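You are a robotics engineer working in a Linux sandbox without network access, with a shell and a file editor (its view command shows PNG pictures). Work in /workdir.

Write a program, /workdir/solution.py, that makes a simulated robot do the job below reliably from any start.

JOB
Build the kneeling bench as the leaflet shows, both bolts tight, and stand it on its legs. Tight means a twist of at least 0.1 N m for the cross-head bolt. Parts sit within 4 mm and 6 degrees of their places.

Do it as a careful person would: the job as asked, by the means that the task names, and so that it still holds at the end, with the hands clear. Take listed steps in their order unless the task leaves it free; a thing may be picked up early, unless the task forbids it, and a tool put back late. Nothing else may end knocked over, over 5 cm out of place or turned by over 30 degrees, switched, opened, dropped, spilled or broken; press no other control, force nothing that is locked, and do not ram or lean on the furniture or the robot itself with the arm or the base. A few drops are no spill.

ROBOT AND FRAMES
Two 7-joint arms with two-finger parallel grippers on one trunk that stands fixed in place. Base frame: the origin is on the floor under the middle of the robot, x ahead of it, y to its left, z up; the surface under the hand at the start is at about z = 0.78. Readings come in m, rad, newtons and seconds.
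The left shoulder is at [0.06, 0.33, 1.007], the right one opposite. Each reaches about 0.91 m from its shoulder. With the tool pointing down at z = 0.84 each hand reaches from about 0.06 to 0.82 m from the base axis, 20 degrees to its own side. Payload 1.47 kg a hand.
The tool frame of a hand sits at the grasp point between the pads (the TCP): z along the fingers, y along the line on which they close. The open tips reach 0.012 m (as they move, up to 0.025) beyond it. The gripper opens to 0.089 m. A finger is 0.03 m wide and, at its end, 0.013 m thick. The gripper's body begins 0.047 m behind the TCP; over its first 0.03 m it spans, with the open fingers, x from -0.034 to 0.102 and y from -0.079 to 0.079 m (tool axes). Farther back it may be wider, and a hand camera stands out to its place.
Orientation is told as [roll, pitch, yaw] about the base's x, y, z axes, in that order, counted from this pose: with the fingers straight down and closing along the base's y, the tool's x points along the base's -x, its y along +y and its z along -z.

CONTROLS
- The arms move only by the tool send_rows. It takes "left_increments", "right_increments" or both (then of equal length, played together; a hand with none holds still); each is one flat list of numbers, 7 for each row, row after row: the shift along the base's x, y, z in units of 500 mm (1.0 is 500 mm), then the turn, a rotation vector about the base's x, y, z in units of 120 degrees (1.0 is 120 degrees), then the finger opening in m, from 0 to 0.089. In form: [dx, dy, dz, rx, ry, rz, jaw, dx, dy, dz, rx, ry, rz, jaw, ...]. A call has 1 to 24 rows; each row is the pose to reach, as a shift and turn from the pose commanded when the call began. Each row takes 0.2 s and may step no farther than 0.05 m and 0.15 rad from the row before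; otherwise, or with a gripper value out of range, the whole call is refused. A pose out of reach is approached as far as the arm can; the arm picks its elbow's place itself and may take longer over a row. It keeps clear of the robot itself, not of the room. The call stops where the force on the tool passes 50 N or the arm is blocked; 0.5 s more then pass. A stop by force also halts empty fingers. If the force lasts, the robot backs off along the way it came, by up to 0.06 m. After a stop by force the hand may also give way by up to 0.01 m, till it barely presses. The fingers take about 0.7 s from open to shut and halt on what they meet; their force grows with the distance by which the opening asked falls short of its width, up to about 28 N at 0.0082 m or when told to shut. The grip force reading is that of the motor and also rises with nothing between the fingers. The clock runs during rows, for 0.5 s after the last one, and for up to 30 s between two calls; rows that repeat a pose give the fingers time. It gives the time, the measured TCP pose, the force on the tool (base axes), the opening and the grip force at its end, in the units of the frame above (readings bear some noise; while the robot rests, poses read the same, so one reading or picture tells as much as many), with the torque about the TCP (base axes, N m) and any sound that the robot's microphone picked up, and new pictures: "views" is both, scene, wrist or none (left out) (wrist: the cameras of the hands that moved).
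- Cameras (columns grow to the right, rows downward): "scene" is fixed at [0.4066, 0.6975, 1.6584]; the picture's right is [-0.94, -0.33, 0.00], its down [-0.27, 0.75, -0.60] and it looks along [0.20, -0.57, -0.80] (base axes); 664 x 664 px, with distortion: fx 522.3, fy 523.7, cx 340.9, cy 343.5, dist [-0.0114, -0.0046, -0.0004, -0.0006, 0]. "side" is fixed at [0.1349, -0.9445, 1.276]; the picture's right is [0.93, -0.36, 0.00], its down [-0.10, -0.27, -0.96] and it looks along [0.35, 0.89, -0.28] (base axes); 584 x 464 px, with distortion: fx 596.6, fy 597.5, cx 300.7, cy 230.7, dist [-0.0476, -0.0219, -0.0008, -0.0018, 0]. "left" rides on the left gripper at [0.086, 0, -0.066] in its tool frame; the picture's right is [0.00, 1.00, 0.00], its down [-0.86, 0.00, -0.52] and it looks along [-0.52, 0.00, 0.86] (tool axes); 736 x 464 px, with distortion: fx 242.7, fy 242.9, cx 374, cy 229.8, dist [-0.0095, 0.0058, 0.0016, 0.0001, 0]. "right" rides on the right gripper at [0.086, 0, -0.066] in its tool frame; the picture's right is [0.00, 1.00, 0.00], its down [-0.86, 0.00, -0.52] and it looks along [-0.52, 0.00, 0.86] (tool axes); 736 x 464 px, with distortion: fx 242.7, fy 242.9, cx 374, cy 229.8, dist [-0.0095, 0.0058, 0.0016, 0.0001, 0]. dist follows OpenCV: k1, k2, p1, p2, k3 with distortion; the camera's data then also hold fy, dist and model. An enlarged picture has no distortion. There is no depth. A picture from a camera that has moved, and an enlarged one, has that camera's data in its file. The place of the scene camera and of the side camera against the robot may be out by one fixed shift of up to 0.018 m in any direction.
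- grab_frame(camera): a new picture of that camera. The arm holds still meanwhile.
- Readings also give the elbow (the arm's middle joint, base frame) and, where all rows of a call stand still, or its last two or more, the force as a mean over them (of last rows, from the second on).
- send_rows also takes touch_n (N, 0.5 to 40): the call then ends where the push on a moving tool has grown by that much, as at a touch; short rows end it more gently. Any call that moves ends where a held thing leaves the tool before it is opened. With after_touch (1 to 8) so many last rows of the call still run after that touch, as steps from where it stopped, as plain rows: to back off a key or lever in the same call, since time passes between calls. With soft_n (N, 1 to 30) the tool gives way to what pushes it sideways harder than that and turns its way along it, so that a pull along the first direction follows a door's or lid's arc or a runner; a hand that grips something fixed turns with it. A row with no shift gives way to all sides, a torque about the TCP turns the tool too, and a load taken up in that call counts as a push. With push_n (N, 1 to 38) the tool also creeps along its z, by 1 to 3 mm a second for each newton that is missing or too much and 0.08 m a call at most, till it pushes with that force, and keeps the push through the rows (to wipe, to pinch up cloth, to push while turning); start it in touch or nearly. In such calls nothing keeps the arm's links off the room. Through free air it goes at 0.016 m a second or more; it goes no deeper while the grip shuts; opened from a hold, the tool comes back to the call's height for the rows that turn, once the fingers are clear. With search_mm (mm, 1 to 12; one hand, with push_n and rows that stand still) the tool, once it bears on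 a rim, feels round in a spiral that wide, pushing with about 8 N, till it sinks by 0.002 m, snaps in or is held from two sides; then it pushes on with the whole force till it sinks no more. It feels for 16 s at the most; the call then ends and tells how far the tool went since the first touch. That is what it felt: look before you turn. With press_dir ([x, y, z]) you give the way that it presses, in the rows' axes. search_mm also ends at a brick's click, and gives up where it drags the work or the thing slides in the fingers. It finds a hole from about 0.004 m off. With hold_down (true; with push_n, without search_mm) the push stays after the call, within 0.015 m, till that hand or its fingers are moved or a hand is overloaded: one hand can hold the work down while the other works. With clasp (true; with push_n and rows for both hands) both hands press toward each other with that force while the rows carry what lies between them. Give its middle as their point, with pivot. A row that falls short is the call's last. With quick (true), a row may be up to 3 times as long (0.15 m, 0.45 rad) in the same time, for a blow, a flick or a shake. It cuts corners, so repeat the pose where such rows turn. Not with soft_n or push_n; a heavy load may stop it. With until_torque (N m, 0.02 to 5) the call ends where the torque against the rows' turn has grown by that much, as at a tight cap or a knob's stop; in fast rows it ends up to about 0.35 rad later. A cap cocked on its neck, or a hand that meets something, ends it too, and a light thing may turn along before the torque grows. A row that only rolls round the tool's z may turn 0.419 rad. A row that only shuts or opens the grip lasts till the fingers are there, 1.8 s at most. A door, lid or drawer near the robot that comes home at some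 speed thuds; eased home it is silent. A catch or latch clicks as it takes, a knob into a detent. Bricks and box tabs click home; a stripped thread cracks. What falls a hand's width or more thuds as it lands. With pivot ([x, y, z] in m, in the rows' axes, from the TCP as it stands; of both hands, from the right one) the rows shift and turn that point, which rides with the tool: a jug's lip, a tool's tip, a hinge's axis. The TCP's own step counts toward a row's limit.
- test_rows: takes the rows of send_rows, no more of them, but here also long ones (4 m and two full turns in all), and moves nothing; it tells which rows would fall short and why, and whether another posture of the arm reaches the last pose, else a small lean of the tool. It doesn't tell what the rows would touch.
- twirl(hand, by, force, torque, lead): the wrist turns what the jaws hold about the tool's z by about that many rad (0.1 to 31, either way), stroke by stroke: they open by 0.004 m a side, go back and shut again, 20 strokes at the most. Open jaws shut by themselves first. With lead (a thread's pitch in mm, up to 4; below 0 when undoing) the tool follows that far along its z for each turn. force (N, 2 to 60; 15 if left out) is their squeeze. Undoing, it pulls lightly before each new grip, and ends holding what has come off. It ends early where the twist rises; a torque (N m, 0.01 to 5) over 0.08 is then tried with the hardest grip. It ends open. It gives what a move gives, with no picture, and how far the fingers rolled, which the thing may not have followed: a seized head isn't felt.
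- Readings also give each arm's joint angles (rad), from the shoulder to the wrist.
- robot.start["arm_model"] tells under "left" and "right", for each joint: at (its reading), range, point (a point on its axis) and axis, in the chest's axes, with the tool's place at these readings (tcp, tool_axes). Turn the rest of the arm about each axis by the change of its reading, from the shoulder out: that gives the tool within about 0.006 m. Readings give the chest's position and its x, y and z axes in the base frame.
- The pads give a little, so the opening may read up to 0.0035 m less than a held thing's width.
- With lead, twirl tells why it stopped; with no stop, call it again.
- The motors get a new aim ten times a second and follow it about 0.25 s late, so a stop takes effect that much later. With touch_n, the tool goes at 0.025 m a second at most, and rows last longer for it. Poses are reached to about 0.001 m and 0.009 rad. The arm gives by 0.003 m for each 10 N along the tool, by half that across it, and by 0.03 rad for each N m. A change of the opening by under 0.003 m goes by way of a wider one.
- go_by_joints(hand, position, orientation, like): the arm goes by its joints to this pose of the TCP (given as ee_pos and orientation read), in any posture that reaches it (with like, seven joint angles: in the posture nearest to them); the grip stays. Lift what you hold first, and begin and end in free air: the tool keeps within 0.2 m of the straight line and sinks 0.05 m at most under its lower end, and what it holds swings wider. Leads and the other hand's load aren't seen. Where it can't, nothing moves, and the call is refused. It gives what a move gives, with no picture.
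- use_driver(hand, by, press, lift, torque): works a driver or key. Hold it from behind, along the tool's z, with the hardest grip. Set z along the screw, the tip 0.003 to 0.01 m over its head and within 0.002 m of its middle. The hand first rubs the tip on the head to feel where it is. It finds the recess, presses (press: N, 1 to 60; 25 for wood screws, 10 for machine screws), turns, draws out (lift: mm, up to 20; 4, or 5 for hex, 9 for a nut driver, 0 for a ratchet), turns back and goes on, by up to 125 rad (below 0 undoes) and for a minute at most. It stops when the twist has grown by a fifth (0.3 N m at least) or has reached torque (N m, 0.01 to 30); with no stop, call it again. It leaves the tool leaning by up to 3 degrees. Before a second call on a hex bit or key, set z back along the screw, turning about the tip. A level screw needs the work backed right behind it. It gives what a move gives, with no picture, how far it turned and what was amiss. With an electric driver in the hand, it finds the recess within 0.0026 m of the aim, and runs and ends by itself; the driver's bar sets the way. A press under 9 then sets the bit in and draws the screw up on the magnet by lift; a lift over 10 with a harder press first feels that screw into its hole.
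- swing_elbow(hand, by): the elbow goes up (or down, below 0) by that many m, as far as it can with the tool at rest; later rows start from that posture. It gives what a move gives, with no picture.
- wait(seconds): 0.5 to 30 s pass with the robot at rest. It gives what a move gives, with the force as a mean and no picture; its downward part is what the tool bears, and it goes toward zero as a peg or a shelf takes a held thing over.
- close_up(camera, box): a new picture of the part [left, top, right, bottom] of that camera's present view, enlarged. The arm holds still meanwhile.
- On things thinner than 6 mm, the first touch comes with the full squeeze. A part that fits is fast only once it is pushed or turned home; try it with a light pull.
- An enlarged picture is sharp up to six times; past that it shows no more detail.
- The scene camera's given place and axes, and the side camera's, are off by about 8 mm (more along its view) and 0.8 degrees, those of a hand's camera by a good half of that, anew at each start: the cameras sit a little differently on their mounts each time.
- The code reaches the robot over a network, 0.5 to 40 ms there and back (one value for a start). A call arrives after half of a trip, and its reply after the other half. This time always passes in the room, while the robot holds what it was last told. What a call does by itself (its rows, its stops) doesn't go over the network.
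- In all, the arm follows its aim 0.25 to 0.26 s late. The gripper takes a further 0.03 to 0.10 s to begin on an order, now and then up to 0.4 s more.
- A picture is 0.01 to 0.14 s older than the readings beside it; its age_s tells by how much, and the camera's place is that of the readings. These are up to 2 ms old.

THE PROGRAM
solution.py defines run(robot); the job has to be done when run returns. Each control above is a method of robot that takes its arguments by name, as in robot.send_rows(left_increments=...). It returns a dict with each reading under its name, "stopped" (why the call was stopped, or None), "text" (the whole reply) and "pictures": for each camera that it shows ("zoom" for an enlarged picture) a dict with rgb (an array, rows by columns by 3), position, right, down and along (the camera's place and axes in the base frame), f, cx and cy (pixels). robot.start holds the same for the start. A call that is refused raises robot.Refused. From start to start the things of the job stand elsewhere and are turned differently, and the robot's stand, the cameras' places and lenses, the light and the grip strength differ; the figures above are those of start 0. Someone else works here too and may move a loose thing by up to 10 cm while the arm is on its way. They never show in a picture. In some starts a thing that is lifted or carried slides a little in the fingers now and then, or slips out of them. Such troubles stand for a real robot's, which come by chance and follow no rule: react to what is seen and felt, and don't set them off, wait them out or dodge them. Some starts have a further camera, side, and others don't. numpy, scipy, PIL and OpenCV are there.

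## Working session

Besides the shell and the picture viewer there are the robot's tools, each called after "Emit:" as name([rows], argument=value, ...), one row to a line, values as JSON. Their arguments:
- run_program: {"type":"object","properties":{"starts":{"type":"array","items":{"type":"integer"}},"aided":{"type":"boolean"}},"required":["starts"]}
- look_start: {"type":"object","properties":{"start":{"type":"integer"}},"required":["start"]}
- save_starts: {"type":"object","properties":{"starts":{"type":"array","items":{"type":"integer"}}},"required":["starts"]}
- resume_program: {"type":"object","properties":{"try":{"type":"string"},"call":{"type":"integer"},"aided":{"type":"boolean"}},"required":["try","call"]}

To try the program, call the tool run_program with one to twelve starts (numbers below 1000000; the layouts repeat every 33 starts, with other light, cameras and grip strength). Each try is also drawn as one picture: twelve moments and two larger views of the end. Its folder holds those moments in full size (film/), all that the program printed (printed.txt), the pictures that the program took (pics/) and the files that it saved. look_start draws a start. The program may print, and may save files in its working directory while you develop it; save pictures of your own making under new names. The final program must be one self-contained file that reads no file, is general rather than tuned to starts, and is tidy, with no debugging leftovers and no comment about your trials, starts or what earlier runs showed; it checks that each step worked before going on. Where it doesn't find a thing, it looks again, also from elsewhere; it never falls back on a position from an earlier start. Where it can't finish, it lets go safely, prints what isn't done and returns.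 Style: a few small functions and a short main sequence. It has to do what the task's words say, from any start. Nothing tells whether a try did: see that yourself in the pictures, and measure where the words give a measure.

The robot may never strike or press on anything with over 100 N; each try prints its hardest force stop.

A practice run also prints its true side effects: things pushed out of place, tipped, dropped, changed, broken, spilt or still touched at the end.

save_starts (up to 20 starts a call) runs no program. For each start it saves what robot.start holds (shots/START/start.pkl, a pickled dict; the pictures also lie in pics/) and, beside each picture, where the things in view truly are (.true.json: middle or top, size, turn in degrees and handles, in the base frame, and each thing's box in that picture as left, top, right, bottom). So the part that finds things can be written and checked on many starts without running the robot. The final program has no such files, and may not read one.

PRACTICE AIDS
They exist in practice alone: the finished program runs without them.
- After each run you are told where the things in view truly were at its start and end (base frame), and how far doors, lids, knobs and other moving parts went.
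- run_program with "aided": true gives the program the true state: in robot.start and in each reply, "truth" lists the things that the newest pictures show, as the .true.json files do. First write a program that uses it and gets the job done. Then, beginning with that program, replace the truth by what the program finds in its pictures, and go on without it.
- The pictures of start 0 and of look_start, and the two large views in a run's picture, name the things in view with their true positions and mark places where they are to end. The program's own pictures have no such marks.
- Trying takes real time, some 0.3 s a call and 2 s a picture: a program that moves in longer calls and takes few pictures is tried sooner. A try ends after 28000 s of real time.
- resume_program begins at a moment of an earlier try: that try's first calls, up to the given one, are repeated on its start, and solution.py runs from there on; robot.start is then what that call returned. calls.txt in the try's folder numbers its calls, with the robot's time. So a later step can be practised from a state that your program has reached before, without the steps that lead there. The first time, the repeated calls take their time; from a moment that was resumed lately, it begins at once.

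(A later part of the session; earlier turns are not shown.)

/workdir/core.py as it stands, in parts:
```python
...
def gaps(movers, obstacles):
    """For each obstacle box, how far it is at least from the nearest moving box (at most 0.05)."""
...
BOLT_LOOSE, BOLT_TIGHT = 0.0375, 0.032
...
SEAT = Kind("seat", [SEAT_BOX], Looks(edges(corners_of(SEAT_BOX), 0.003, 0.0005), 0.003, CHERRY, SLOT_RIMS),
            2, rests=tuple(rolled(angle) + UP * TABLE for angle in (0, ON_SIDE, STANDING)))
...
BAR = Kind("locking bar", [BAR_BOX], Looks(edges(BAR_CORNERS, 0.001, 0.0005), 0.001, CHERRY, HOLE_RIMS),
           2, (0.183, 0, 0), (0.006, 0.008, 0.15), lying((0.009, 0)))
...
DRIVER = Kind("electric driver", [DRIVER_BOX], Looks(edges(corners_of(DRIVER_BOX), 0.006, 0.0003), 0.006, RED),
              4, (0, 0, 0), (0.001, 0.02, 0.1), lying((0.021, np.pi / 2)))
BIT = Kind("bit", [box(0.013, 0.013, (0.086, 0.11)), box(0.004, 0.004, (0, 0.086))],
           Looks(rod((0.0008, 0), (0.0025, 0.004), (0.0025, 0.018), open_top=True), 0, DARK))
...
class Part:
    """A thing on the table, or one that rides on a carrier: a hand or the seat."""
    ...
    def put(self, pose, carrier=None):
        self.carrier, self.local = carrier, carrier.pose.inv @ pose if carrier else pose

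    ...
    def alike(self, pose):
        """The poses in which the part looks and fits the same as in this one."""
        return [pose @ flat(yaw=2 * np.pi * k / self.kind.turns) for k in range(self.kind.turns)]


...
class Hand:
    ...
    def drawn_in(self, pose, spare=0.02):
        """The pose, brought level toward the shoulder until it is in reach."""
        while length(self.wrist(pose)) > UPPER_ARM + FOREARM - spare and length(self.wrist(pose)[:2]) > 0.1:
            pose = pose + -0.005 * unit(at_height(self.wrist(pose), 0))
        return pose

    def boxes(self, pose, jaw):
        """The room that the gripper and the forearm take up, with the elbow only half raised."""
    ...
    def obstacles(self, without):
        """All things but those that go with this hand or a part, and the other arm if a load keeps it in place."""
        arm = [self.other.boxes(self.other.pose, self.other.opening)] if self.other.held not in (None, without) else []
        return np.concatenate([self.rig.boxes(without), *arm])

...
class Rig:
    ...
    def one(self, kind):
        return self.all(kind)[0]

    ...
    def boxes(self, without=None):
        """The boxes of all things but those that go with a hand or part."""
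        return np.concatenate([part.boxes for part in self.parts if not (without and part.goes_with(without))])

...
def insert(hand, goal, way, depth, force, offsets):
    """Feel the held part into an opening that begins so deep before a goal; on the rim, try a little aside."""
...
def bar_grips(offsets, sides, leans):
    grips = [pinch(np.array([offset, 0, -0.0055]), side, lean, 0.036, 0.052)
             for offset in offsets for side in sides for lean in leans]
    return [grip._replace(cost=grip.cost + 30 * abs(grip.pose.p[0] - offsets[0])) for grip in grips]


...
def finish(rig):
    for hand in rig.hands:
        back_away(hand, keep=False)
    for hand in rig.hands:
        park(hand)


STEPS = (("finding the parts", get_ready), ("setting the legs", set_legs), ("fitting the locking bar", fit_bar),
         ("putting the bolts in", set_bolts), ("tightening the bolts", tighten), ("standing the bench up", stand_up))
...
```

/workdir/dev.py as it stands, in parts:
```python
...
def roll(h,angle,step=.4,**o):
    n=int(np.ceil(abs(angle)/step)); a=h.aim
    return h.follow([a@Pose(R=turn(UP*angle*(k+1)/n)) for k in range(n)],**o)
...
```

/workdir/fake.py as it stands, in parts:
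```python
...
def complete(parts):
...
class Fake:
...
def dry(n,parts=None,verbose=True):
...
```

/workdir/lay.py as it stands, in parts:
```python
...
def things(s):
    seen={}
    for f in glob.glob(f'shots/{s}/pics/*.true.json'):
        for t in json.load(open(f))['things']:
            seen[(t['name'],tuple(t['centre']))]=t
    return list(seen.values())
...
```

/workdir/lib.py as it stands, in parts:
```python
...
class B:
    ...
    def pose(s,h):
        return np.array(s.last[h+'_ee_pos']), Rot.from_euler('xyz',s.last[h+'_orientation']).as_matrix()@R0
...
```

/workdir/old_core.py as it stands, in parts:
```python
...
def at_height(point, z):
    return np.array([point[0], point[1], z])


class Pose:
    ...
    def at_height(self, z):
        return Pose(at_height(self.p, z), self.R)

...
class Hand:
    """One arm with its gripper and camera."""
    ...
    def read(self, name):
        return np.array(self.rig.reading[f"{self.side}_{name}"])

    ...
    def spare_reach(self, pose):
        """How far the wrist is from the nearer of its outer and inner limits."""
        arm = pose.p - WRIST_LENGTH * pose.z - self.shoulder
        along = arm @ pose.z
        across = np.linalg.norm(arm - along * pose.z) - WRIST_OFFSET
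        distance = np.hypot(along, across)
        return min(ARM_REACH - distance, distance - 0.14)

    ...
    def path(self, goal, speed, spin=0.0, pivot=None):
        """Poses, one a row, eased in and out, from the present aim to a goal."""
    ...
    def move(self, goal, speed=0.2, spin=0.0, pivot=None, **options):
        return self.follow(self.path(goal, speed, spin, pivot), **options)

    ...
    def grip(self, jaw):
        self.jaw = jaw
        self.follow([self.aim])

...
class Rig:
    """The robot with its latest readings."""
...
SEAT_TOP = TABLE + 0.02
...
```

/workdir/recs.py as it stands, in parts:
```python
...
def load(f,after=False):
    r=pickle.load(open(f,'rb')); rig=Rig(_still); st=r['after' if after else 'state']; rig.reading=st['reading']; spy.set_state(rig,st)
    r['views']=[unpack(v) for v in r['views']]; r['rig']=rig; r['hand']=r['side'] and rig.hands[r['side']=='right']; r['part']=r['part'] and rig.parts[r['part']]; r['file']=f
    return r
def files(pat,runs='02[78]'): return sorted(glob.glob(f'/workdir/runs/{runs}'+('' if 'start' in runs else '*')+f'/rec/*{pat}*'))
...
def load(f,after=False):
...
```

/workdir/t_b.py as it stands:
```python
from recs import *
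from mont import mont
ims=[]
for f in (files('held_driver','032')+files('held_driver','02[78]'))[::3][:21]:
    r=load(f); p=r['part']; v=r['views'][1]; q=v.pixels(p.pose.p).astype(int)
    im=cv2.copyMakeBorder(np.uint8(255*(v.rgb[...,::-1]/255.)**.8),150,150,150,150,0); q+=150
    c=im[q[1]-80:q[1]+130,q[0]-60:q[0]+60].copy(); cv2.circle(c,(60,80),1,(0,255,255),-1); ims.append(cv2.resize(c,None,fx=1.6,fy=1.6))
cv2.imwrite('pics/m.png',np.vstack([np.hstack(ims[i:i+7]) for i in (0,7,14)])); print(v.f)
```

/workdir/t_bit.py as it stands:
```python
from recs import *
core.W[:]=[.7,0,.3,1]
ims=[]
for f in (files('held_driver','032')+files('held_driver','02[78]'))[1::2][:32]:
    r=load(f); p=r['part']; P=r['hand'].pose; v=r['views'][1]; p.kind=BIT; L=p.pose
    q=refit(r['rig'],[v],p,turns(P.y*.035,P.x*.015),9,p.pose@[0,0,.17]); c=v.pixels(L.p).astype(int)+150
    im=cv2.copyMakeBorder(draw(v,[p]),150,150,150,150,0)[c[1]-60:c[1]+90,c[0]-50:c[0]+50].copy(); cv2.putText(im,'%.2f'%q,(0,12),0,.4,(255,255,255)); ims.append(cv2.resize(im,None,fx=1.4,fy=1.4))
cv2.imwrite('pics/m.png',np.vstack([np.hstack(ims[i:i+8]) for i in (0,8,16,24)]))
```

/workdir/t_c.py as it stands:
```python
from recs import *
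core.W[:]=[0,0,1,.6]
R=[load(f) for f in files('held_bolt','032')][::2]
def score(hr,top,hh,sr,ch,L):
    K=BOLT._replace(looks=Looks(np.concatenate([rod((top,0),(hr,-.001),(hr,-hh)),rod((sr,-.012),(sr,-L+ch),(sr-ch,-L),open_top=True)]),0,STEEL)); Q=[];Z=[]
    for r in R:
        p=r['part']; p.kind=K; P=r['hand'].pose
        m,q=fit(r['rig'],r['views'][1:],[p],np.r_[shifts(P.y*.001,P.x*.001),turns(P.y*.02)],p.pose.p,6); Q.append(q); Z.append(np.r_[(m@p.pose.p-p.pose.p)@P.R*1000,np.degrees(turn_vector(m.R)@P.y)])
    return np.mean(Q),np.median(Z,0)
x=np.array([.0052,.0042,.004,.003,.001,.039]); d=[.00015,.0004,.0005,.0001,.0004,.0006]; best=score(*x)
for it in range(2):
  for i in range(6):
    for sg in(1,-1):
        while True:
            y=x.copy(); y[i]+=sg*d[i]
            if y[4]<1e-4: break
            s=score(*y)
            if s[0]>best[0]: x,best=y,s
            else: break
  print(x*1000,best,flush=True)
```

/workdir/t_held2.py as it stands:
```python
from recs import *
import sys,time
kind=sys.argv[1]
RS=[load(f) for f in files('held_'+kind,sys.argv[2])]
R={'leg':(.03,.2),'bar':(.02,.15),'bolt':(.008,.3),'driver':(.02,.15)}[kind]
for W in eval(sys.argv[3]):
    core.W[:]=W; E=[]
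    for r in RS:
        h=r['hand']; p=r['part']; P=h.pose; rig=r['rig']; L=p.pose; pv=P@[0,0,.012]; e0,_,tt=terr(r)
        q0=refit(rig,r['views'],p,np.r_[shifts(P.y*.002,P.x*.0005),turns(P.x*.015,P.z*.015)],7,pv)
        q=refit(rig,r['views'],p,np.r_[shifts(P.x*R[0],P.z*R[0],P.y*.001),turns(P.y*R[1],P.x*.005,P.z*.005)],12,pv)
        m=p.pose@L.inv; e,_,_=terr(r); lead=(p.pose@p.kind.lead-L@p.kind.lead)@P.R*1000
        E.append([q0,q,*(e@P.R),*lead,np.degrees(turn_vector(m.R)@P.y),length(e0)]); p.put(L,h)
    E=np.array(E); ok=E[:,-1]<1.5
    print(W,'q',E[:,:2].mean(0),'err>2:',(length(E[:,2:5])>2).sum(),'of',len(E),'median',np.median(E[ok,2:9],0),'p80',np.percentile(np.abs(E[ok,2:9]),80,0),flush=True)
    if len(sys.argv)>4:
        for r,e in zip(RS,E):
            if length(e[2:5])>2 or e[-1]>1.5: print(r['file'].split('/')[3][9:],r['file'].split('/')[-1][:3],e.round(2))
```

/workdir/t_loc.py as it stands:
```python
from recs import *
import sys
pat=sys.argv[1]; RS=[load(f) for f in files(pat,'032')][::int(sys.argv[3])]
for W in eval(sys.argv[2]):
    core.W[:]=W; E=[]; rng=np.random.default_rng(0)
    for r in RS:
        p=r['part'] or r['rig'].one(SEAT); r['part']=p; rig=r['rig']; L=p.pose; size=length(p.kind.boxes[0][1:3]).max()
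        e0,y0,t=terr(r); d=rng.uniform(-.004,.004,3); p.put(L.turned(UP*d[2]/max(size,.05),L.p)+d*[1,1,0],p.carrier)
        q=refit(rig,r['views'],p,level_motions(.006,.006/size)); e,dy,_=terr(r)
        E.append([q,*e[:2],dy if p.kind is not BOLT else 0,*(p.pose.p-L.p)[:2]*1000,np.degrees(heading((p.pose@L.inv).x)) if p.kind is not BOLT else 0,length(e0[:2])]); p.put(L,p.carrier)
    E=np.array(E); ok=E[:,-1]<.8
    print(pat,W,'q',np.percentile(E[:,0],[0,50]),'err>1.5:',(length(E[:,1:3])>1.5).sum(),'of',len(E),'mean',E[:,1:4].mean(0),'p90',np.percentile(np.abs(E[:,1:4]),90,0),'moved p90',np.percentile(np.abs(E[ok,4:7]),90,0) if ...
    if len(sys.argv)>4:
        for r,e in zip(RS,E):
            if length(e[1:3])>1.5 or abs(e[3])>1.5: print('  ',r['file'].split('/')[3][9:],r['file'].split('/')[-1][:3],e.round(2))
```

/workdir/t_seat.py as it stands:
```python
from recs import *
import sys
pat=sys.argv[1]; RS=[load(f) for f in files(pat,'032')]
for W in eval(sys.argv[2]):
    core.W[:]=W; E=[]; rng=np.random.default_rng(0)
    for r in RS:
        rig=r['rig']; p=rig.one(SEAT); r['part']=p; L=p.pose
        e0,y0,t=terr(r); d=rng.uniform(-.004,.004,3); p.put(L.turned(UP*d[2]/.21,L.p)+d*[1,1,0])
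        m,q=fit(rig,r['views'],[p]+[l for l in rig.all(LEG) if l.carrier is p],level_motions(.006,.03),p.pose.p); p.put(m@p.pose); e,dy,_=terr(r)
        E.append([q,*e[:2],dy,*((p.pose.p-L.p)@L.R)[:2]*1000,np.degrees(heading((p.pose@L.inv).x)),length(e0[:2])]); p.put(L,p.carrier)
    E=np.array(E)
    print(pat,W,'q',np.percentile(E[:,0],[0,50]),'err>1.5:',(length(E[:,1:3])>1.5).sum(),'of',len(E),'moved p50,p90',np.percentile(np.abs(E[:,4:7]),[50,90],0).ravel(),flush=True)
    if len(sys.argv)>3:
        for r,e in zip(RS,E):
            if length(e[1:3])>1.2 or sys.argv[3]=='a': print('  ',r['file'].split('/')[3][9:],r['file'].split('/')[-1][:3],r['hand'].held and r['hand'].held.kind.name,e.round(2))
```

```bash
cd /workdir; for f in fake.py spy.py stubs.py recs.py sub.py exp_tight.py t_a.py t_survey.py; do echo "#### $f"; cat $f; done; ls runs | tail -50 | tr '\n' ' '; ls shots | tr '\n' ' '; df -h . | tail -1
```

```text
#### fake.py
"""kinematic dry run of the planner on saved layouts"""
import sys,pickle,time,traceback
import numpy as np, core
from core import *
from lay import things
from scipy.spatial.transform import Rotation as Ro
def from_truth(t):
    n=t['name']; c=np.array(t['centre']); y=np.radians(t.get('yaw',0))
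    if n=='bench seat':
        y=y if np.sin(y)>0 else y+np.pi
        return Part(SEAT,flat(at_height(c,SEAT_TOP),y))
    if n=='bench leg': return Part(LEG,flat(at_height(c,LEG_FOOT),y+np.pi))
    if n=='locking bar': return Part(BAR,flat(at_height(c,TABLE+.009),y))
    if n=='cross-head bolt': return Part(BOLT,flat(at_height(c,TABLE+.039),0))
    if n=='electric cross screwdriver': return Part(DRIVER,flat(at_height(c,DRIVER_TIP),y))
    if n=='cross screwdriver': return Part(HAND_DRIVER,flat(at_height(c,DRIVER_TIP),y))
    if n=='tool block': return Part(TOOL_BLOCK,flat(at_height(c,TABLE),y))
    if n=='leg holder': return Part(HOLDER,flat(at_height(c,TABLE),y))
def complete(parts):
    k=lambda K:[p for p in parts if p.kind is K]
    seat=k(SEAT)[0].pose
    if not k(DRIVER): parts+= [Part(DRIVER,(seat@flat([.36,0,0])).at_height(DRIVER_TIP)),Part(HAND_DRIVER,(seat@flat([.36,-.083,0])).at_height(DRIVER_TIP))]
    if not k(TOOL_BLOCK):
        a,b=k(DRIVER)[0].pose.p,k(HAND_DRIVER)[0].pose.p; parts.append(Part(TOOL_BLOCK,flat(at_height((a+b)/2,TABLE),heading(b-a))))
    if not k(HOLDER):
        a,b=sorted(k(LEG),key=lambda l:-(l.pose.p@seat.x)); d=unit(b.pose.p-a.pose.p); parts.append(Part(HOLDER,flat(at_height(a.pose.p+.06*d,TABLE),heading(d))))
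    return parts
class Fake:
    def __init__(s,n):
        s.start=pickle.load(open(f'shots/{n}/start.pkl','rb')); s.r=dict(s.start); s.t=0; s.calls=0; s.trace=[]
    def send_rows(s,touch_n=None,push_n=None,press_dir=None,**kw):
        for h in s.rig.hands:
            inc=kw.get(h.side+'_increments')
            if inc is None: continue
            inc=np.reshape(inc,(-1,7)); assert len(inc)<=24
            P=h.pose; prev=P
            for r in inc:
                Q=Pose(P.p+r[:3]*.5,turn(r[3:6]*np.radians(120))@P.R)
                assert length(Q.p-prev.p)<=.05 and length(turn_vector(Q.R@prev.R.T))<=.15,('step',length(Q.p-prev.p)); prev=Q
                assert h.spare_reach(Q)>-.003,('reach',h.side,Q.p)
                s.trace.append((h.side,Q))
            s.r=dict(s.r); s.r[h.side+'_ee_pos']=list(Q.p); s.r[h.side+'_orientation']=list(Ro.from_matrix(Q.R@DOWNWARD).as_euler('xyz'))
            s.r[h.side+'_opening']=r[6] if r[6]>0 else s.width
            q=list(s.r[h.side+'_joint angles']); q[6]=h.sign*h.roll(Q); s.r[h.side+'_joint angles']=q
            s.t+=len(inc)*.2+.5; s.calls+=1
        s.r['stopped']=None; s.r['text']=''
        return s.r
    def test_rows(s,**kw): return {'text':'every row is in reach'}
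def dry(n,parts=None,verbose=True):
    f=Fake(n); rig=Rig(f); f.rig=rig; out=[]
    rig.parts+=parts or complete([p for p in map(from_truth,{(t['name'],tuple(np.round(t['centre'],2))):t for t in things(n)}.values()) if p])
    for name in 'sight sight_held sight_seat confirm sight_bar sight_bench'.split(): setattr(core,name,lambda *a:None)
    core.is_tight=lambda *a:True
    def close_on(hand,part,grip,width):
        f.width=width; P=part.pose@grip
        out.append(f"{part.kind.name[:3]}:{hand.side[0]} ln{np.arccos(min(1,-P.z[2])):.2f} r{hand.roll(P):.1f} s{hand.spare_reach(P)*1000:.0f}")
        old(hand,part,grip,width)
    old=dry.close_on; core.close_on=close_on
    t=time.time(); rig.front=rig.one(SEAT).pose
    try:
        for h in rig.hands: h.move(h.drawn_in(h.pose.at_height(max(h.pose.p[2],1.1))))
        for name,step in STEPS[1:]: step(rig)
        res='ok'
    except Exception as e:
        res='FAIL '+repr(e)+(traceback.format_exc()[-600:] if not isinstance(e,Trouble) else '')
    if verbose: print(n,res,f't={f.t:.0f} calls={f.calls} cpu={time.time()-t:.0f}',' | '.join(out),flush=True)
    return res
dry.close_on=core.close_on
if __name__=='__main__':
    for n in map(int,sys.argv[1:]): dry(n)
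#### spy.py
"""development wrapper: logs calls, keeps the truth, records what the perception saw"""
import os,sys,pickle,time,copy,traceback
import numpy as np, cv2
import core
from core import *
np.set_printoptions(precision=4,suppress=True,linewidth=220)
LOG=open('log.txt','w') if '/runs/' in os.getcwd() else sys.stdout
NAMES={'seat':'bench seat','leg':'bench leg','locking bar':'locking bar','bolt':'cross-head bolt','electric driver':'electric cross screwdriver'}
CENTRE={'seat':[0,0,-.01],'leg':[0,0,.087],'locking bar':[0,0,0],'bolt':[0,0,-.0195],'electric driver':[0,0,.153]}
class Spy:
    def __init__(s,robot):
        s._r=robot; s.start=robot.start; s.truth=robot.start.get('truth',[]); s.all=list(s.truth); s.n=0; s.t=0; s.Refused=robot.Refused; s.views=[]; s.k=0
    def __getattr__(s,name):
        f=getattr(s._r,name)
        def call(**kw):
            r=f(**kw); s.n+=1; s.t=r.get('time_s',s.t)
            if r.get('pictures'): s.truth=r.get('truth',[]); s.all+=s.truth
            if name=='send_rows':
                h='left' if 'left_increments' in kw else 'right'
                ex=[l[:150] for l in r['text'].split('\n') if not l.startswith(('left_','right_','chest','time_s','left joints','right joints','stops so far','truth'))]
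                ex=[l.replace("the force on the tool changed by as much as was asked",'touch')[:60] if 'as much as was' in l else l for l in ex]
                if ex or 'push_n' in kw or 'touch_n' in kw:
                    log('    ',h[0],{k:v for k,v in kw.items() if 'incr' not in k and k!='press_dir'},r[h+'_ee_pos'],'F',r.get(h+'_mean force',r[h+'_force']),'M',r[h+'_moment'],'jaw',r[h+'_opening'],*ex)
            if name=='test_rows' and 'every row' not in r['text']: log('     test',r['text'][:170].replace('\n',' '))
            return r
        return call
SPY=None
def log(*a): print(f'{SPY.n:3d} {SPY.t:5.1f}' if SPY else '',*a,file=LOG,flush=True)
def true_of(part,truth=None):
    c=part.pose@CENTRE[part.kind.name]
    T=[t for t in (SPY.truth if truth is None else truth) if t['name']==NAMES[part.kind.name]]
    return min(T,key=lambda t:length(np.array(t['centre'])-c),default=None)
def err(part):
    t=true_of(part)
    return 'unseen' if t is None else f"err {np.round((part.pose@CENTRE[part.kind.name]-t['centre'])*1000,1)} yaw {np.degrees(heading(part.pose.x)):.1f}/{t['yaw']} tilt {np.degrees(np.arccos(min(1,part.pose.z[2]))):.1f}/{t['tilt']}"
def state(rig):
    idx=lambda c: None if c is None else c.side if isinstance(c,Hand) else rig.parts.index(c)
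    return dict(parts=[(p.kind.name,p.local.p,p.local.R,idx(p.carrier)) for p in rig.parts],
                reading={k:v for k,v in rig.reading.items() if k not in('pictures','truth','text','arm_model')},
                hands={h.side:(h.fix.copy(),h.jaw) for h in rig.hands},front=(rig.front.p,rig.front.R) if hasattr(rig,'front') else None)
def pack(v):
    d=dict(v.__dict__); d={k:d[k] for k in('rgb','mounted','f','centre','dist','size','camera','in_front')}
    d['rgb']=cv2.imencode('.png',d['rgb'],[cv2.IMWRITE_PNG_COMPRESSION,1])[1]
    for k in('mounted','camera'): d[k]=(d[k].p,d[k].R)
    return d
def record(kind,rig,hand,part,views,before=None,truth=None,**extra):
    os.makedirs('rec',exist_ok=True); SPY.k+=1
    pickle.dump(dict(kind=kind,side=hand and hand.side,part=part and rig.parts.index(part),views=[pack(v) for v in views],state=before or state(rig),after=state(rig),truth=SPY.truth if truth is None else truth,**extra),
                open(f"rec/{SPY.k:03d}_{kind}_{part.kind.name.split()[-1] if part else ''}.pkl",'wb'))
def trace(*names):
    for name in names:
        def wrap_(f,name=name):
            def g(*a,**k):
                try: return f(*a,**k)
                finally: log(name,*[x.side if isinstance(x,Hand) else x.kind.name for x in a if isinstance(x,(Hand,Part))],*[f'{x.pose.p} lean {np.arccos(min(1,-x.pose.z[2])):.2f} roll {x.roll(x.pose):.1f} q7 {x.read("joint angles")[6]:.1f} jaw {x.opening}' for x in a[:1] if isinstance(x,Hand)])
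            return g
        setattr(core,name,wrap_(getattr(core,name)))
def run(robot):
    global SPY
    SPY=Spy(robot); t=time.time()
    try: core.run(SPY); log('END')
    except Exception as e:
        log('FAIL',traceback.format_exc()[-900:]); print('FAIL',repr(e),[f.name for f in traceback.extract_tb(e.__traceback__)][2:])
    print(f'sim {SPY.t:.0f} real {time.time()-t:.0f}')
KINDS={k.name:k for k in vars(core).values() if isinstance(k,Kind)}
def set_state(rig,st):
    rig.parts=[Part(KINDS[n],Pose(p,R)) for n,p,R,c in st['parts']]
    for part,(n,p,R,c) in zip(rig.parts,st['parts']):
        part.carrier=None if c is None else rig.hands[c=='right'] if isinstance(c,str) else rig.parts[c]
    for h in rig.hands: h.fix,h.jaw=st['hands'][h.side]
    if st.get('front'): rig.front=Pose(*st['front'])
def resume(robot,rec):
    global SPY
    import glob
    start=dict(robot.start)
    if 'left_ee_pos' not in start: start=dict(robot.wait(seconds=.5))
    start['pictures']={c:robot.grab_frame(camera=c)['pictures'][c] for c in('left','right')}
    SPY=Spy(robot); SPY.start=start; rig=Rig(SPY)
    set_state(rig,pickle.load(open(glob.glob('/workdir/runs/'+rec+'*')[0],'rb'))['after'])
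    return rig
#### stubs.py
import spy,core
from spy import *
from fake import from_truth,complete
def corners(part): return np.concatenate([b[0]+np.array(list(itertools.product((-1,1),repeat=3)))@b[1:] for b in part.boxes])
def both(hand,part,m=.02):
    v=[hand.look()]; T=list(spy.SPY.truth)
    if part.kind in (BOLT,): v.append(hand.look(corners(part),m))
    elif part.kind is DRIVER: v.append(hand.look([part.pose.p,part.pose@[0,0,.09]],.025))
    elif part.kind is LEG and part.carrier is hand:
        c=corners(part); c=c[np.argsort(c[:,2])[:4]]; v.append(hand.look(c[np.argsort(-(c@hand.pose.x))[:2]],.025))
    spy.SPY.truth=T+spy.SPY.truth
    return v
old_cal=core.calibrate
def calibrate(hand):
    r,n=old_cal(hand); log('cal',hand.side,n,r.x,'rms',np.sqrt(np.mean(r.fun[:2*n]**2)).round(2),r.fun[:2*n].round(1),err(hand.rig.one(SEAT)))
old_survey=core.survey
old_look=core.look_down
VIEWS=[]
def look_down(rig,p): v=old_look(rig,p); VIEWS.extend(v); log('look_down',p); return v
def survey(rig):
    try: old_survey(rig)
    finally:
        spy.SPY.truth=list({(t['name'],tuple(t['centre'])):t for t in spy.SPY.all}.values())
        record('survey',rig,None,None,VIEWS)
        for p in rig.parts[1:]:
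            if p.kind.name in NAMES:
                log('survey',p.kind.name,err(p)); t=true_of(p)
                if length(p.pose@CENTRE[p.kind.name]-t['centre'])>.003: print('survey',p.kind.name,err(p))
def sight(hand,part):
    b=state(hand.rig); v=both(hand,part); log('sight',part.kind.name,err(part)); t=true_of(part)
    if t is None or length(part.pose@CENTRE[part.kind.name]-t['centre'])>.04:
        hand.rig.robot.grab_frame(camera='scene'); t=true_of(part) or t
    d=t['centre']-part.pose@CENTRE[part.kind.name]
    if length(d)>.004: log('MOVED',part.kind.name,d,t); print('moved',part.kind.name,np.round(d,3),t['tilt'])
    if not part.carrier:
        per=2*np.pi/part.kind.turns; dy=0 if part.kind is BOLT else (np.radians(t['yaw'])+(np.pi if part.kind is LEG else 0)-heading(part.pose.x)+per/2)%per-per/2
        if length(d)>.0015: part.put(flat(part.pose.p+d*[1,1,0],heading(part.pose.x)+dy))
    record('sight',hand.rig,hand,part,v,b)
def sight_held(hand):
    part=hand.held; b=state(hand.rig); v=both(hand,part,.008); log('held',part.kind.name,err(part),'jaw',hand.opening); t=true_of(part)
    d=t['centre']-part.pose@CENTRE[part.kind.name] if t else np.zeros(3)
    if part.kind is BAR and t and abs(d[2])>.0015 and abs(part.local.p[0])>.03:
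        arm=(part.pose.p-hand.pose.p)@part.pose.x; log('PITCH',d,t); print('pitched bar',np.round(d,3),t['tilt'])
        part.put(part.pose.turned(-part.pose.y*np.arcsin(np.clip(d[2]/arm,-1,1)),hand.pose@[0,0,.012]),hand); d=t['centre']-part.pose.p
    if .0008<length(d)<=.002: part.put(part.pose+(d@hand.pose.x)*hand.pose.x,hand)
    if length(d)>.002:
        log('SLID',d,t); print('slid',part.kind.name,np.round(d,3),t['tilt']); part.put(part.pose+d,hand)
    record('held',hand.rig,hand,part,v,b)
    if length(d)>.04 or t is None: raise Trouble('lost')
def sight_seat(hand):
    seat=hand.rig.one(SEAT); b=state(hand.rig); v=[hand.look()]; log('seat',err(seat)); t=true_of(seat)
    if t and length(t['centre']-seat.pose@[0,0,-.01])>.0012: log('MOVED seat'); seat.put(from_truth(t).pose)
    record('seat',hand.rig,hand,seat,v,b)
def overview(hand):
    seat=hand.rig.one(SEAT); travel(hand,lookout(hand,seat.pose.p,1.03,.3)); v=[hand.look()]; T=spy.SPY.truth
    v.append(hand.look(seat.pose@(INSERTS+UP*.03),.03)); spy.SPY.truth=T
    return v
def confirm(hand,part):
    b=state(hand.rig); v=both(hand,part); log('confirm',part.kind.name,err(part)); record('confirm',hand.rig,hand,part,v,b)
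def sight_bar(hand):
    bar=hand.rig.one(BAR); v=overview(hand); b=state(hand.rig); log('bar',err(bar)); t=true_of(bar); d=t['centre']-bar.pose.p
    if length(d)>.0014: bar.put(bar.pose+(d@bar.pose.x)*bar.pose.x,bar.carrier)
    record('bar',hand.rig,hand,bar,v,b)
def sight_bench(hand,angle):
    seat=hand.rig.one(SEAT); b=state(hand.rig); v=[hand.look()]; log('bench',err(seat)); t=true_of(seat); d=t['centre']-seat.pose@[0,0,-.01]
    if length(d)>.002: seat.put(seat.pose+d*[1,1,0])
    record('bench',hand.rig,hand,seat,v,b,angle=angle)
def is_tight(hand,bolt):
    b=state(hand.rig); v=[hand.look(bolt.pose.p,.02)]; t=true_of(bolt); log('tight?',t['centre'],t['foot_top_z'],t['yaw']); record('tight',hand.rig,hand,bolt,v,b)
    if t['foot_top_z'][1]<.8335: bolt.put(bolt.pose.at_height(SEAT_TOP+BOLT_TIGHT),bolt.carrier); return True
for n in 'look_down calibrate survey sight sight_held sight_seat confirm sight_bar sight_bench is_tight'.split(): setattr(core,n,globals()[n])
trace('lower_leg','close_on','let_go','insert','drive','roll_bench')
#### recs.py
"""offline access to recorded views"""
import glob,pickle,cv2,numpy as np,core
from core import *
import spy
def unpack(d):
    v=View.__new__(View); v.__dict__.update(d); v.rgb=cv2.imdecode(d['rgb'],1); v.mounted=Pose(*d['mounted']); v.camera=Pose(*d['camera']); return v
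class Still:
    def __init__(s): s.start=pickle.load(open('/workdir/shots/0/start.pkl','rb'))
_still=Still()
def load(f,after=False):
    r=pickle.load(open(f,'rb')); rig=Rig(_still); st=r['after' if after else 'state']; rig.reading=st['reading']; spy.set_state(rig,st)
    r['views']=[unpack(v) for v in r['views']]; r['rig']=rig; r['hand']=r['side'] and rig.hands[r['side']=='right']; r['part']=r['part'] and rig.parts[r['part']]; r['file']=f
    return r
def files(pat,runs='02[78]'): return sorted(glob.glob(f'/workdir/runs/{runs}'+('' if 'start' in runs else '*')+f'/rec/*{pat}*'))
_load=load
def load(f,after=False):
    r=_load(f,after); h=r['hand']
    for v in r['views']:
        v.rig=r['rig']
        if not hasattr(v,'in_front'):
            if h is not None and r['kind']!='cal': v.in_front=h.boxes(h.pose,h.opening)
            else:
                P=v.mounted@r['rig'].hands[0].mount.inv; v.in_front=placed(gripper_boxes(OPEN),P)
    return r
def draw(view,parts,motion=Pose(),col=(0,255,255),im=None,up=1):
    if im is None: im=cv2.resize(view.rgb[...,::-1],None,fx=up,fy=up,interpolation=cv2.INTER_CUBIC)
    for part in parts:
        o=[p.boxes for p in view.rig.parts[1:] if p not in parts]+[np.zeros((0,4,3))]
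        P,_=silhouette(view,part,motion,np.concatenate(o))
        for q in view.pixels(P): cv2.circle(im,tuple(np.round((q+.5)*up-.5).astype(int)),1,col,-1)
    return im
def terr(r,pose=None):
    part=r['part']; pose=pose or part.pose; c=pose@spy.CENTRE[part.kind.name]
    T=[t for t in r['truth'] if t['name']==spy.NAMES[part.kind.name]]
    t=min(T,key=lambda t:length(np.array(t['centre'])-c)); per=180/max(1,part.kind.turns/2)
    return (c-t['centre'])*1000,(np.degrees(heading(pose.x))-t['yaw']+per/2)%per-per/2,t
np.set_printoptions(precision=2,suppress=True,linewidth=200)
#### sub.py
def sub(p,*pairs):
    p='/workdir/src/'+[f for f in __import__('os').listdir('/workdir/src') if f.startswith(p)][0]
    s=open(p).read()
    for a,b in zip(pairs[::2],pairs[1::2]):
        if isinstance(a,tuple):
            i=s.index(a[0]); j=s.index(a[1],i) if a[1] else len(s); s=s[:i]+b+s[j:]
        else:
            assert s.count(a)==1,(p,a,s.count(a)); s=s.replace(a,b)
    open(p,'w').write(s)
#### exp_tight.py
import spy,core
from spy import *
def run(robot):
    rig=spy.resume(robot,'032_start16/rec/047'); R=rig.robot
    d=rig.one(DRIVER); d.put(d.pose.at_height(DRIVER_TIP))
    tp=lambda b:(R.grab_frame(camera='scene'),true_of(b) and (true_of(b)['centre'][2],true_of(b)['yaw']))[1]
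    for b in rig.all(BOLT):
        h=rig.hands[0]; h.jaw=.024
        R.grab_frame(camera='scene'); t=true_of(b); c=at_height(t['centre'],.8288) if t else b.pose.p
        g=pinch(c,heading(-rig.front.y)+.9,0)[0]
        travel(h,g+UP*.05); h.look(); t=true_of(b); g=pinch(at_height(t['centre'],.8288),heading(-rig.front.y)+.9,0)[0]
        h.settle(g+UP*.01); h.move(g,.02,touch_n=4); h.grip(0); r=rig.call('wait',seconds=1.); log('grip',h.opening,r['left_moment'],t['yaw'])
        for k in range(12):
            h.follow([h.pose.turned(-UP*.02*(j+1),h.pose.p) for j in range(4)]); r=rig.call('wait',seconds=.5); h.look(); log(k,h.read('orientation'),r['left_moment'],true_of(b)['yaw'])
        h.grip(.024); h.shift(UP*.06)
#### t_a.py
from recs import *
from mont import mont
import sys
ims=[]
for a in sys.argv[3:]:
    s,n,*k=a.split(':'); r=load(files(n+'_*','*_start'+s)[-1]); p=r['part']
    for v in ([r['views'][int(k[0])]] if k else r['views']):
        im=np.uint8(255*(v.rgb[...,::-1]/255.)**.6).copy(); ims.append(draw(v,[p],im=im))
mont(ims,cols=int(sys.argv[2]),w=int(sys.argv[1]))
#### t_survey.py
from recs import *
import sys,time
old=core.refit; LOGS=[]
for f in files('survey',sys.argv[1])[int(sys.argv[2])::2]:
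    r=load(f); rig=r['rig']; rig.parts=rig.parts[:2]; views=r['views'][:10]; out=[]; t0=time.time()
    N=dict(spy.NAMES,**{'mat':'rolled green yoga mat','hand driver':'cross screwdriver'}); C=dict(spy.CENTRE,**{'mat':[0,0,.06],'hand driver':[0,0,.095]})
    for kind, height in ((MAT, TABLE), (DRIVER, DRIVER_TIP), (HAND_DRIVER, DRIVER_TIP), (LEG, LEG_FOOT), (LEG, LEG_FOOT),
                         (BAR, TABLE + 0.009), (BOLT, TABLE + 0.039), (BOLT, TABLE + 0.039)):
        part=Part(kind,flat(UP*height)); ok=search(rig,views,part,[part.pose],rig.front@Pose([.1,-.2,0]),(.45,.32)); rig.parts.append(part)
        c=part.pose@C[kind.name]; T=[t for t in r['truth'] if t['name']==N[kind.name]]
        if T:
            t=min(T,key=lambda t:length(t['centre']-c)); per=360/kind.turns; dy=(np.degrees(heading(part.pose.x))+180-t.get('yaw',0)+per/2)%per-per/2
            out.append('%s %.0f/%.0f q%.2f%s'%(kind.name[:3],1000*length(t['centre']-c),dy if kind.turns<9 and kind is not MAT else 0,core.LAST[0][1],'' if ok else '!')+(' [%.3f %.3f]'%(core.LAST[0][0],core.LAST[1][0]) if kind is BOLT else ''))
    print(f.split('/')[3][9:],' | '.join(out),'%.0fs'%(time.time()-t0),flush=True)
007_start14 007_start15 007_start2 007_start5 007_start6 007_start8 008_start6 009_start6 010_start6 011_start6 012_start6 013_start6 014_start6 015_start6 016_start6 017_start6 018_start6 019_start6 020_start6 021_start6 022_start1 022_start6 023_start6 024_start6 025_start6 026_start6 027_start10 027_start2 027_start3 027_start6 028_start0 028_start1 028_start11 028_start4 028_start5 028_start7 028_start8 028_start9 029_start11 030_start11 031_start11 032_start12 032_start13 032_start14 032_start15 032_start16 032_start17 032_start18 032_start19 033_start16 0 1 10 11 12 13 14 15 16 17 18 19 2 3 4 5 6 7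 8 9 /dev/vda        252G  3.3G   78G   4% /
```

```bash
cd /workdir; mkdir -p old/dev_v2; cp fake.py spy.py stubs.py recs.py old/dev_v2/; mv t_b.py t_bit.py t_c.py t_calfeas.py t_col.py t_cov.py t_dist.py t_find.py t_held.py t_held2.py t_loc.py t_seat.py t_seat0.py t_show.py t_slice.py cal0.py cal1.py dbg.py dbg2.py dev.py exp_legs.py last.py lib.py old_core.py old/dev_v2/ 2>/dev/null
cat lay.py mont.py
python - <<'E'
s=open('fake.py').read()
i=s.index('def dry(')
s=s[:i]+'''def dry(n,parts=None,verbose=True,prepare=None):
    f=Fake(n); rig=Rig(f); f.rig=rig; out=[]
    rig.parts+=parts or complete([p for p in map(from_truth,{(t['name'],tuple(np.round(t['centre'],2))):t for t in things(n)}.values()) if p])
    d=rig.one(DRIVER); rig.parts.append(Part(BIT,d.pose)); rig.one(BIT).put(d.pose,d); rig.driver_home=d.pose
    for name in 'sight sight_held sight_seat'.split(): setattr(core,name,lambda *a:None)
    core.Hand.look=lambda *a:None
    core.refit=lambda *a,**k:1.; core.revise=lambda *a,**k:(1.,False)
    def sight_bolt(hand,bolt):
        tool=hand.pose
        for side in (-.035,.035,0): hand.move(tool+side*tool.y)
        bolt.put(bolt.pose.at_height(SEAT_TOP+BOLT_TIGHT),rig.seat)
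    core.sight_bolt=sight_bolt
    def close_on(hand,part,grip):
        f.width=grip.width; P=part.pose@grip.pose
        out.append(f"{part.kind.name[:3]}:{hand.side[0]} ln{np.arccos(min(1,-P.z[2])):.2f} r{hand.roll(P):.1f} s{hand.spare_reach(P)*1000:.0f}")
        old(hand,part,grip)
    old=dry.close_on; core.close_on=close_on
    t=time.time(); rig.front=rig.one(SEAT).pose
    try:
        for h in rig.hands: h.move(h.drawn_in(h.pose.at_height(max(h.pose.p[2],1.1))))
        if prepare: prepare(rig)
        for name,step in STEPS[1:]: step(rig)
        finish(rig)
        res='ok'
    except Exception as e:
        res='FAIL '+repr(e)+(traceback.format_exc()[-600:] if not isinstance(e,Trouble) else str([f.name for f in traceback.extract_tb(e.__traceback__)][1:]))
    if verbose: print(n,res,f't={f.t:.0f} calls={f.calls} cpu={time.time()-t:.0f}',' | '.join(out) if verbose>1 or res!='ok' else '',flush=True)
    return res
dry.close_on=core.close_on
if __name__=='__main__':
    for n in map(int,sys.argv[1:]): dry(n)
'''
open('fake.py','w').write(s)
E
./build.sh; export OMP_NUM_THREADS=1; (python fake.py 0 2 4 6 8 10 12 14 16 18 > /tmp/a.txt 2>&1 & python fake.py 1 3 5 7 9 11 13 15 17 19 > /tmp/b.txt 2>&1; wait); cat /tmp/a.txt /tmp/b.txt
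```

```text
import json,glob,sys,pickle
import numpy as np, cv2
def things(s):
    seen={}
    for f in glob.glob(f'shots/{s}/pics/*.true.json'):
        for t in json.load(open(f))['things']:
            seen[(t['name'],tuple(t['centre']))]=t
    return list(seen.values())
if __name__=='__main__':
    tiles=[]
    for s in range(33):
        T=things(s)
        if not T: continue
        st=pickle.load(open(f'shots/{s}/start.pkl','rb'))
        im=np.full((330,450,3),255,np.uint8)
        P=lambda x,y:(int(270-y*330),int(325-x*330))
        for sy in (.33,-.33): cv2.circle(im,P(.06,sy),10,(0,0,0),2)
        for h in('left','right'): cv2.circle(im,P(*st[h+'_ee_pos'][:2]),4,(200,0,200),1)
        for t in T:
            c=t['centre']
            if 'size' in t:
                a=np.radians(t['yaw']); R=np.array([[np.cos(a),-np.sin(a)],[np.sin(a),np.cos(a)]])
                pts=[P(*(np.array(c[:2])+R@(np.array(t['size'][:2])/2*k))) for k in([1,1],[1,-1],[-1,-1],[-1,1])]
                col=(0,0,255) if 'electric' in t['name'] else (0,160,200) if 'screwdriver' in t['name'] else (255,0,0) if 'bolt' in t['name'] else (0,60,120)
                cv2.polylines(im,[np.array(pts)],True,col,1)
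            elif 'mat' in t['name']: cv2.circle(im,P(*c[:2]),18,(0,160,0),1)
        cv2.putText(im,str(s)+(' side' if 'side' in st['pictures'] else ''),(5,20),0,.6,(0,0,0),1)
        cv2.rectangle(im,(0,0),(449,329),(128,128,128))
        tiles.append(im)
        seat=[t for t in T if t['name']=='bench seat'][0]
        print(s, 'seat',seat['centre'][:2],seat['yaw'],'L',st['left_ee_pos'],'R',st['right_ee_pos'],'way',[t['now'] for t in T if 'way' in t['name']], [ (t['centre'],t['yaw']) for t in T if 'leaf' in t['name']])
    while len(tiles)%4: tiles.append(tiles[0]*0)
    cv2.imwrite('pics/lay.png',np.vstack([np.hstack(tiles[i:i+4]) for i in range(0,len(tiles),4)]))
import sys,glob,cv2,numpy as np
def mont(files,out='/workdir/pics/m.png',cols=3,w=600):
    ims=[]
    for f in files:
        im=cv2.imread(f) if isinstance(f,str) else f
        s=min(w/im.shape[1], w*464/736/im.shape[0]) if im.shape[1]>1.3*im.shape[0] else w/im.shape[1]
        im=cv2.resize(im,None,fx=s,fy=s,interpolation=cv2.INTER_AREA)
        if isinstance(f,str): cv2.putText(im,f.split('/')[-1][:-4],(4,16),0,.5,(0,255,255),1)
        ims.append(im)
    H=max(i.shape[0] for i in ims); rows=-(-len(ims)//cols)
    M=np.zeros((H*rows,w*cols,3),np.uint8)
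    for k,i in enumerate(ims): M[k//cols*H:k//cols*H+i.shape[0],k%cols*w:k%cols*w+min(w,i.shape[1])]=i[:,:w]
    cv2.imwrite(out,M)
if __name__=='__main__':
    run=sorted(glob.glob(f'/workdir/runs/{sys.argv[1]}*'))[-1]
    fs=[sorted(glob.glob(f'{run}/pics/{int(n):03d}_*.png'))[0] for n in sys.argv[4:]]
    mont(fs,cols=int(sys.argv[2]),w=int(sys.argv[3]))
0 ok t=424 calls=185 cpu=27 
2 ok t=438 calls=191 cpu=26 
4 ok t=412 calls=185 cpu=22 
6 ok t=434 calls=189 cpu=23 
8 ok t=423 calls=187 cpu=19 
10 ok t=419 calls=186 cpu=15 
12 ok t=431 calls=187 cpu=26 
14 ok t=449 calls=191 cpu=30 
16 ok t=431 calls=187 cpu=33 
18 ok t=442 calls=191 cpu=22 
1 ok t=447 calls=191 cpu=27 
3 ok t=437 calls=190 cpu=25 
5 ok t=429 calls=188 cpu=28 
7 ok t=425 calls=185 cpu=18 
9 ok t=422 calls=186 cpu=16 
11 ok t=420 calls=186 cpu=22 
13 ok t=430 calls=188 cpu=20 
15 ok t=425 calls=188 cpu=21 
17 ok t=442 calls=189 cpu=32 
19 FAIL Trouble('no hand can get at the locking bar')['fit_bar', 'start_bar', 'relay', 'pick', 'approach'] t=79 calls=40 cpu=4 leg:r ln0.45 r-0.8 s142 | leg:r ln0.00 r-0.6 s96
```

```bash
cd /workdir; cat runs/032_start19/printed.txt | head; tail -5 runs/032_start19/log.txt | cut -c1-300; python - <<'E'
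from fake import *
import fake
for t in things(19): print(t['name'],t['centre'],t.get('yaw'),t.get('size'))
E
```

```text
FAIL Trouble('the fingers met something above the locking bar') ['fit_bar', 'start_bar', 'pass_bar', 'pick', 'g', 'close_on']
sim 176 real 296
                ~^^^^^^^^
  File "/workdir/core.py", line 837, in close_on
    raise Trouble(f"the fingers met something above the {part.kind.name}")
core.Trouble: the fingers met something above the locking bar

bench seat [0.461, -0.333, 0.79] -138.0 [0.42, 0.16, 0.02]
bench leg [0.702, -0.371, 0.881] -134.0 [0.018, 0.13, 0.174]
bench leg [0.653, -0.421, 0.881] 46.0 [0.018, 0.13, 0.174]
locking bar [0.776, -0.216, 0.789] -42.0 [0.366, 0.036, 0.018]
cross-head bolt [0.719, -0.24, 0.799] 141.0 [0.011, 0.011, 0.039]
cross-head bolt [0.692, -0.261, 0.799] 35.0 [0.011, 0.011, 0.039]
```

```bash
cd /workdir; grep -n "survey" runs/032_start19/log.txt | cut -c1-200; ls runs/032_start19/rec; python - <<'E'
import pickle,glob
r=pickle.load(open(glob.glob('runs/032_start19/rec/*survey*')[0],'rb'))
for t in r['truth']: print(t['name'],t['centre'],t.get('yaw'),t.get('size'))
for p in r['after']['parts']: print(p[0],p[1],p[2][:,0])
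E
```

```text
8: 51  77.6 survey seat err [-0.  -1.1  0. ] yaw 41.9/-138.0 tilt 0.0/0
9: 51  77.6 survey electric driver err [-0.5  1.3  0. ] yaw 127.3/-54.0 tilt 0.0/0
10: 51  77.6 survey leg err [-0.1  1.   0. ] yaw 45.5/-134.0 tilt 0.0/0
11: 51  77.6 survey leg err [0.1 0.6 0. ] yaw -134.9/46.0 tilt 0.0/0
12: 51  77.6 survey locking bar err [0.4 0.7 0. ] yaw 137.8/-42.0 tilt 0.0/0
13: 51  77.6 survey bolt err [-1.   0.2  0.5] yaw 0.2/35.0 tilt 0.0/0
14: 51  77.6 survey bolt err [0.  1.5 0.5] yaw 0.0/141.0 tilt 0.0/0
001_survey_.pkl
002_sight_leg.pkl
003_held_leg.pkl
004_held_leg.pkl
005_seat_seat.pkl
006_confirm_leg.pkl
007_sight_leg.pkl
008_held_leg.pkl
009_held_leg.pkl
010_seat_seat.pkl
011_confirm_leg.pkl
012_sight_bar.pkl
bench seat [0.461, -0.333, 0.79] -138.0 [0.42, 0.16, 0.02]
bench leg [0.702, -0.371, 0.881] -134.0 [0.018, 0.13, 0.174]
bench leg [0.653, -0.421, 0.881] 46.0 [0.018, 0.13, 0.174]
locking bar [0.776, -0.216, 0.789] -42.0 [0.366, 0.036, 0.018]
cross-head bolt [0.719, -0.24, 0.799] 141.0 [0.011, 0.011, 0.039]
cross-head bolt [0.692, -0.261, 0.799] 35.0 [0.011, 0.011, 0.039]
leg holder [0.66, -0.414, 0.795] -134.0 [0.19, 0.16, 0.03]
flaxseed eye pillow [0.319, -0.778, 0.792] None None
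electric cross screwdriver [0.75, -0.047, 0.939] -54.0 [0.042, 0.042, 0.134]
cross screwdriver [0.8, -0.114, 0.881] -54.0 [0.032, 0.028, 0.19]
way bar (green end pushed in: it drives in; red: o [0.747, -0.05, 0.888] None None
electric cross screwdriver shaft [0.751, -0.046, 0.835] None None
tool block [0.776, -0.08, 0.815] -54.0 [0.19, 0.07, 0.07]
left prop table drawer [0.82, -0.342, 0.663] None None
table [0.   0.   0.78] [1. 0. 0.]
seat [ 0.46098741 -0.33406281  0.8       ] [0.74478091 0.66730907 0.        ]
mat [ 0.63138069 -0.81831322  0.78      ] [-0.71705417  0.69701744  0.        ]
electric driver [ 0.74946512 -0.04567322  0.786     ] [-0.60571768  0.79567964  0.        ]
hand driver [ 0.79898961 -0.11188461  0.786     ] [ 0.99997776 -0.00666886  0.        ]
leg [ 0.70186059 -0.37002222  0.794     ] [0.70032177 0.7138273  0.        ]
leg [ 0.65306772 -0.42035466  0.794     ] [-0.70594668 -0.70826498  0.        ]
locking bar [ 0.77641949 -0.21530781  0.789     ] [-0.74062046  0.67192361  0.        ]
bolt [ 0.69096875 -0.26080495  0.819     ] [0.99999306 0.00372563 0.        ]
bolt [ 0.71904954 -0.23845456  0.819     ] [1. 0. 0.]
leg holder [ 0.66009817 -0.41310238  0.78      ] [-0.69604038 -0.71800264  0.        ]
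tool block [ 0.77422736 -0.07877891  0.78      ] [ 0.59896188 -0.80077754  0.        ]
```

```bash
cd /workdir; tail -22 runs/032_start19/log.txt | head -12| cut -c1-250; python t_a.py 736 1 19:012:0
```

```text
         ~~~~~~~~^^^^^
  File "/workdir/core.py", line 1222, in run
    step(rig)
    ~~~~^^^^^
  File "/workdir/core.py", line 1049, in fit_bar
    start_bar(rig)
    ~~~~~~~~~^^^^^
  File "/workdir/core.py", line 994, in start_bar
    pass_bar(rig)
    ~~~~~~~~^^^^^
  File "/workdir/core.py", line 983, in pass_bar
    plan = pick(rig, bar, lambda: plan_to(spot), 0.06, 0.03)
```

View /workdir/pics/m.png

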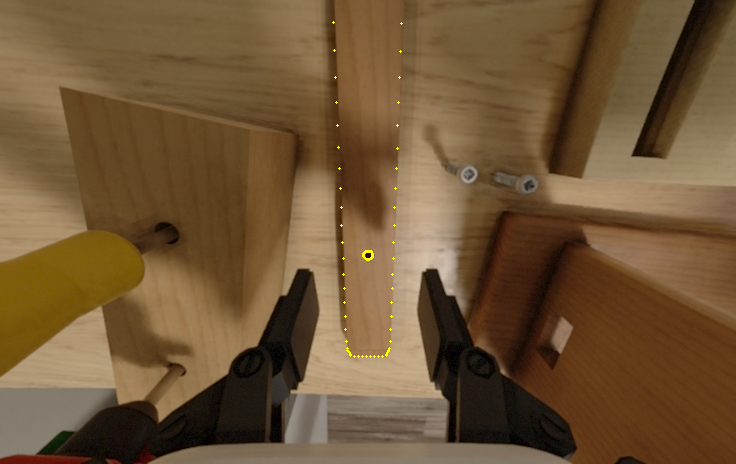

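```bash
cd /workdir; cat > /tmp/t.py <<'E'
import sys; sys.path.insert(0,'/workdir')
from recs import *
r=load(files('012_*','032_start19')[0]); rig=r['rig']; bar=rig.one(BAR); seat=rig.seat
print([ (h.side,h.pose.p) for h in rig.hands])
names=[p.kind.name for p in rig.parts if p is not bar for b in p.kind.boxes]
for off in (0,-.04,-.08):
  for side in (0,np.pi):
    for lean in (0,.2,-.2,.35):
      g=bar_grips([off],[side],[lean])[0]
      o=[]
      for h in rig.hands:
        for al in bar.alike(bar.pose):
          P=al@g.pose; free=gaps(h.boxes(P,g.jaw),h.obstacles(bar))
          if h.spare_reach(P)>-.02 and abs(h.roll(P))<2.7: o.append(f"{h.side[0]} s{h.spare_reach(P)*1000:.0f} r{h.roll(P):.1f} {names[free[1:].argmin()+1][:6]} {free[1:].min()*1000:.0f}")
      print(off,round(side,1),lean,' | '.join(o))
E
python /tmp/t.py
```

```text
[('left', array([0.3 , 0.55, 1.15])), ('right', array([ 0.71, -0.16,  0.87]))]
0 0 0 r s-2 r-0.9 tool b -9 | r s-2 r2.2 tool b -9
0 0 0.2 r s30 r-1.0 tool b -10
0 0 -0.2 r s30 r2.2 tool b -10
0 0 0.35 r s52 r-1.0 tool b -12
0 3.1 0 r s-2 r2.2 tool b -9 | r s-2 r-0.9 tool b -9
0 3.1 0.2 r s30 r-1.0 tool b -10
0 3.1 -0.2 r s30 r2.2 tool b -10
0 3.1 0.35 r s52 r-1.0 tool b -12
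-0.04 0 0 r s22 r-0.9 tool b -9
-0.04 0 0.2 r s53 r-1.0 tool b -10
-0.04 0 -0.2 r s-12 r-0.9 tool b -10 | r s6 r2.2 tool b -0
-0.04 0 0.35 r s73 r-1.1 tool b -9
-0.04 3.1 0 r s22 r2.2 tool b -9
-0.04 3.1 0.2 r s-12 r2.3 tool b -10 | r s6 r-0.9 tool b -0
-0.04 3.1 -0.2 r s53 r2.1 tool b -10
-0.04 3.1 0.35 r s29 r-1.0 tool b -6
-0.08 0 0 r s45 r-1.0 tool b -6
-0.08 0 0.2 r s73 r-1.1 tool b -3
-0.08 0 -0.2 r s13 r-0.9 tool b -8 | r s-19 r2.3 tool b 27
-0.08 0 0.35 l s-8 r-0.1 tool b -2 | r s92 r-1.1 tool b -2
-0.08 3.1 0 r s45 r2.2 tool b -6
-0.08 3.1 0.2 r s13 r2.2 tool b -8 | r s-19 r-0.9 leg 27
-0.08 3.1 -0.2 r s73 r2.1 tool b -3
-0.08 3.1 0.35 r s-13 r2.3 tool b -10 | r s5 r-0.9 tool b 23
```

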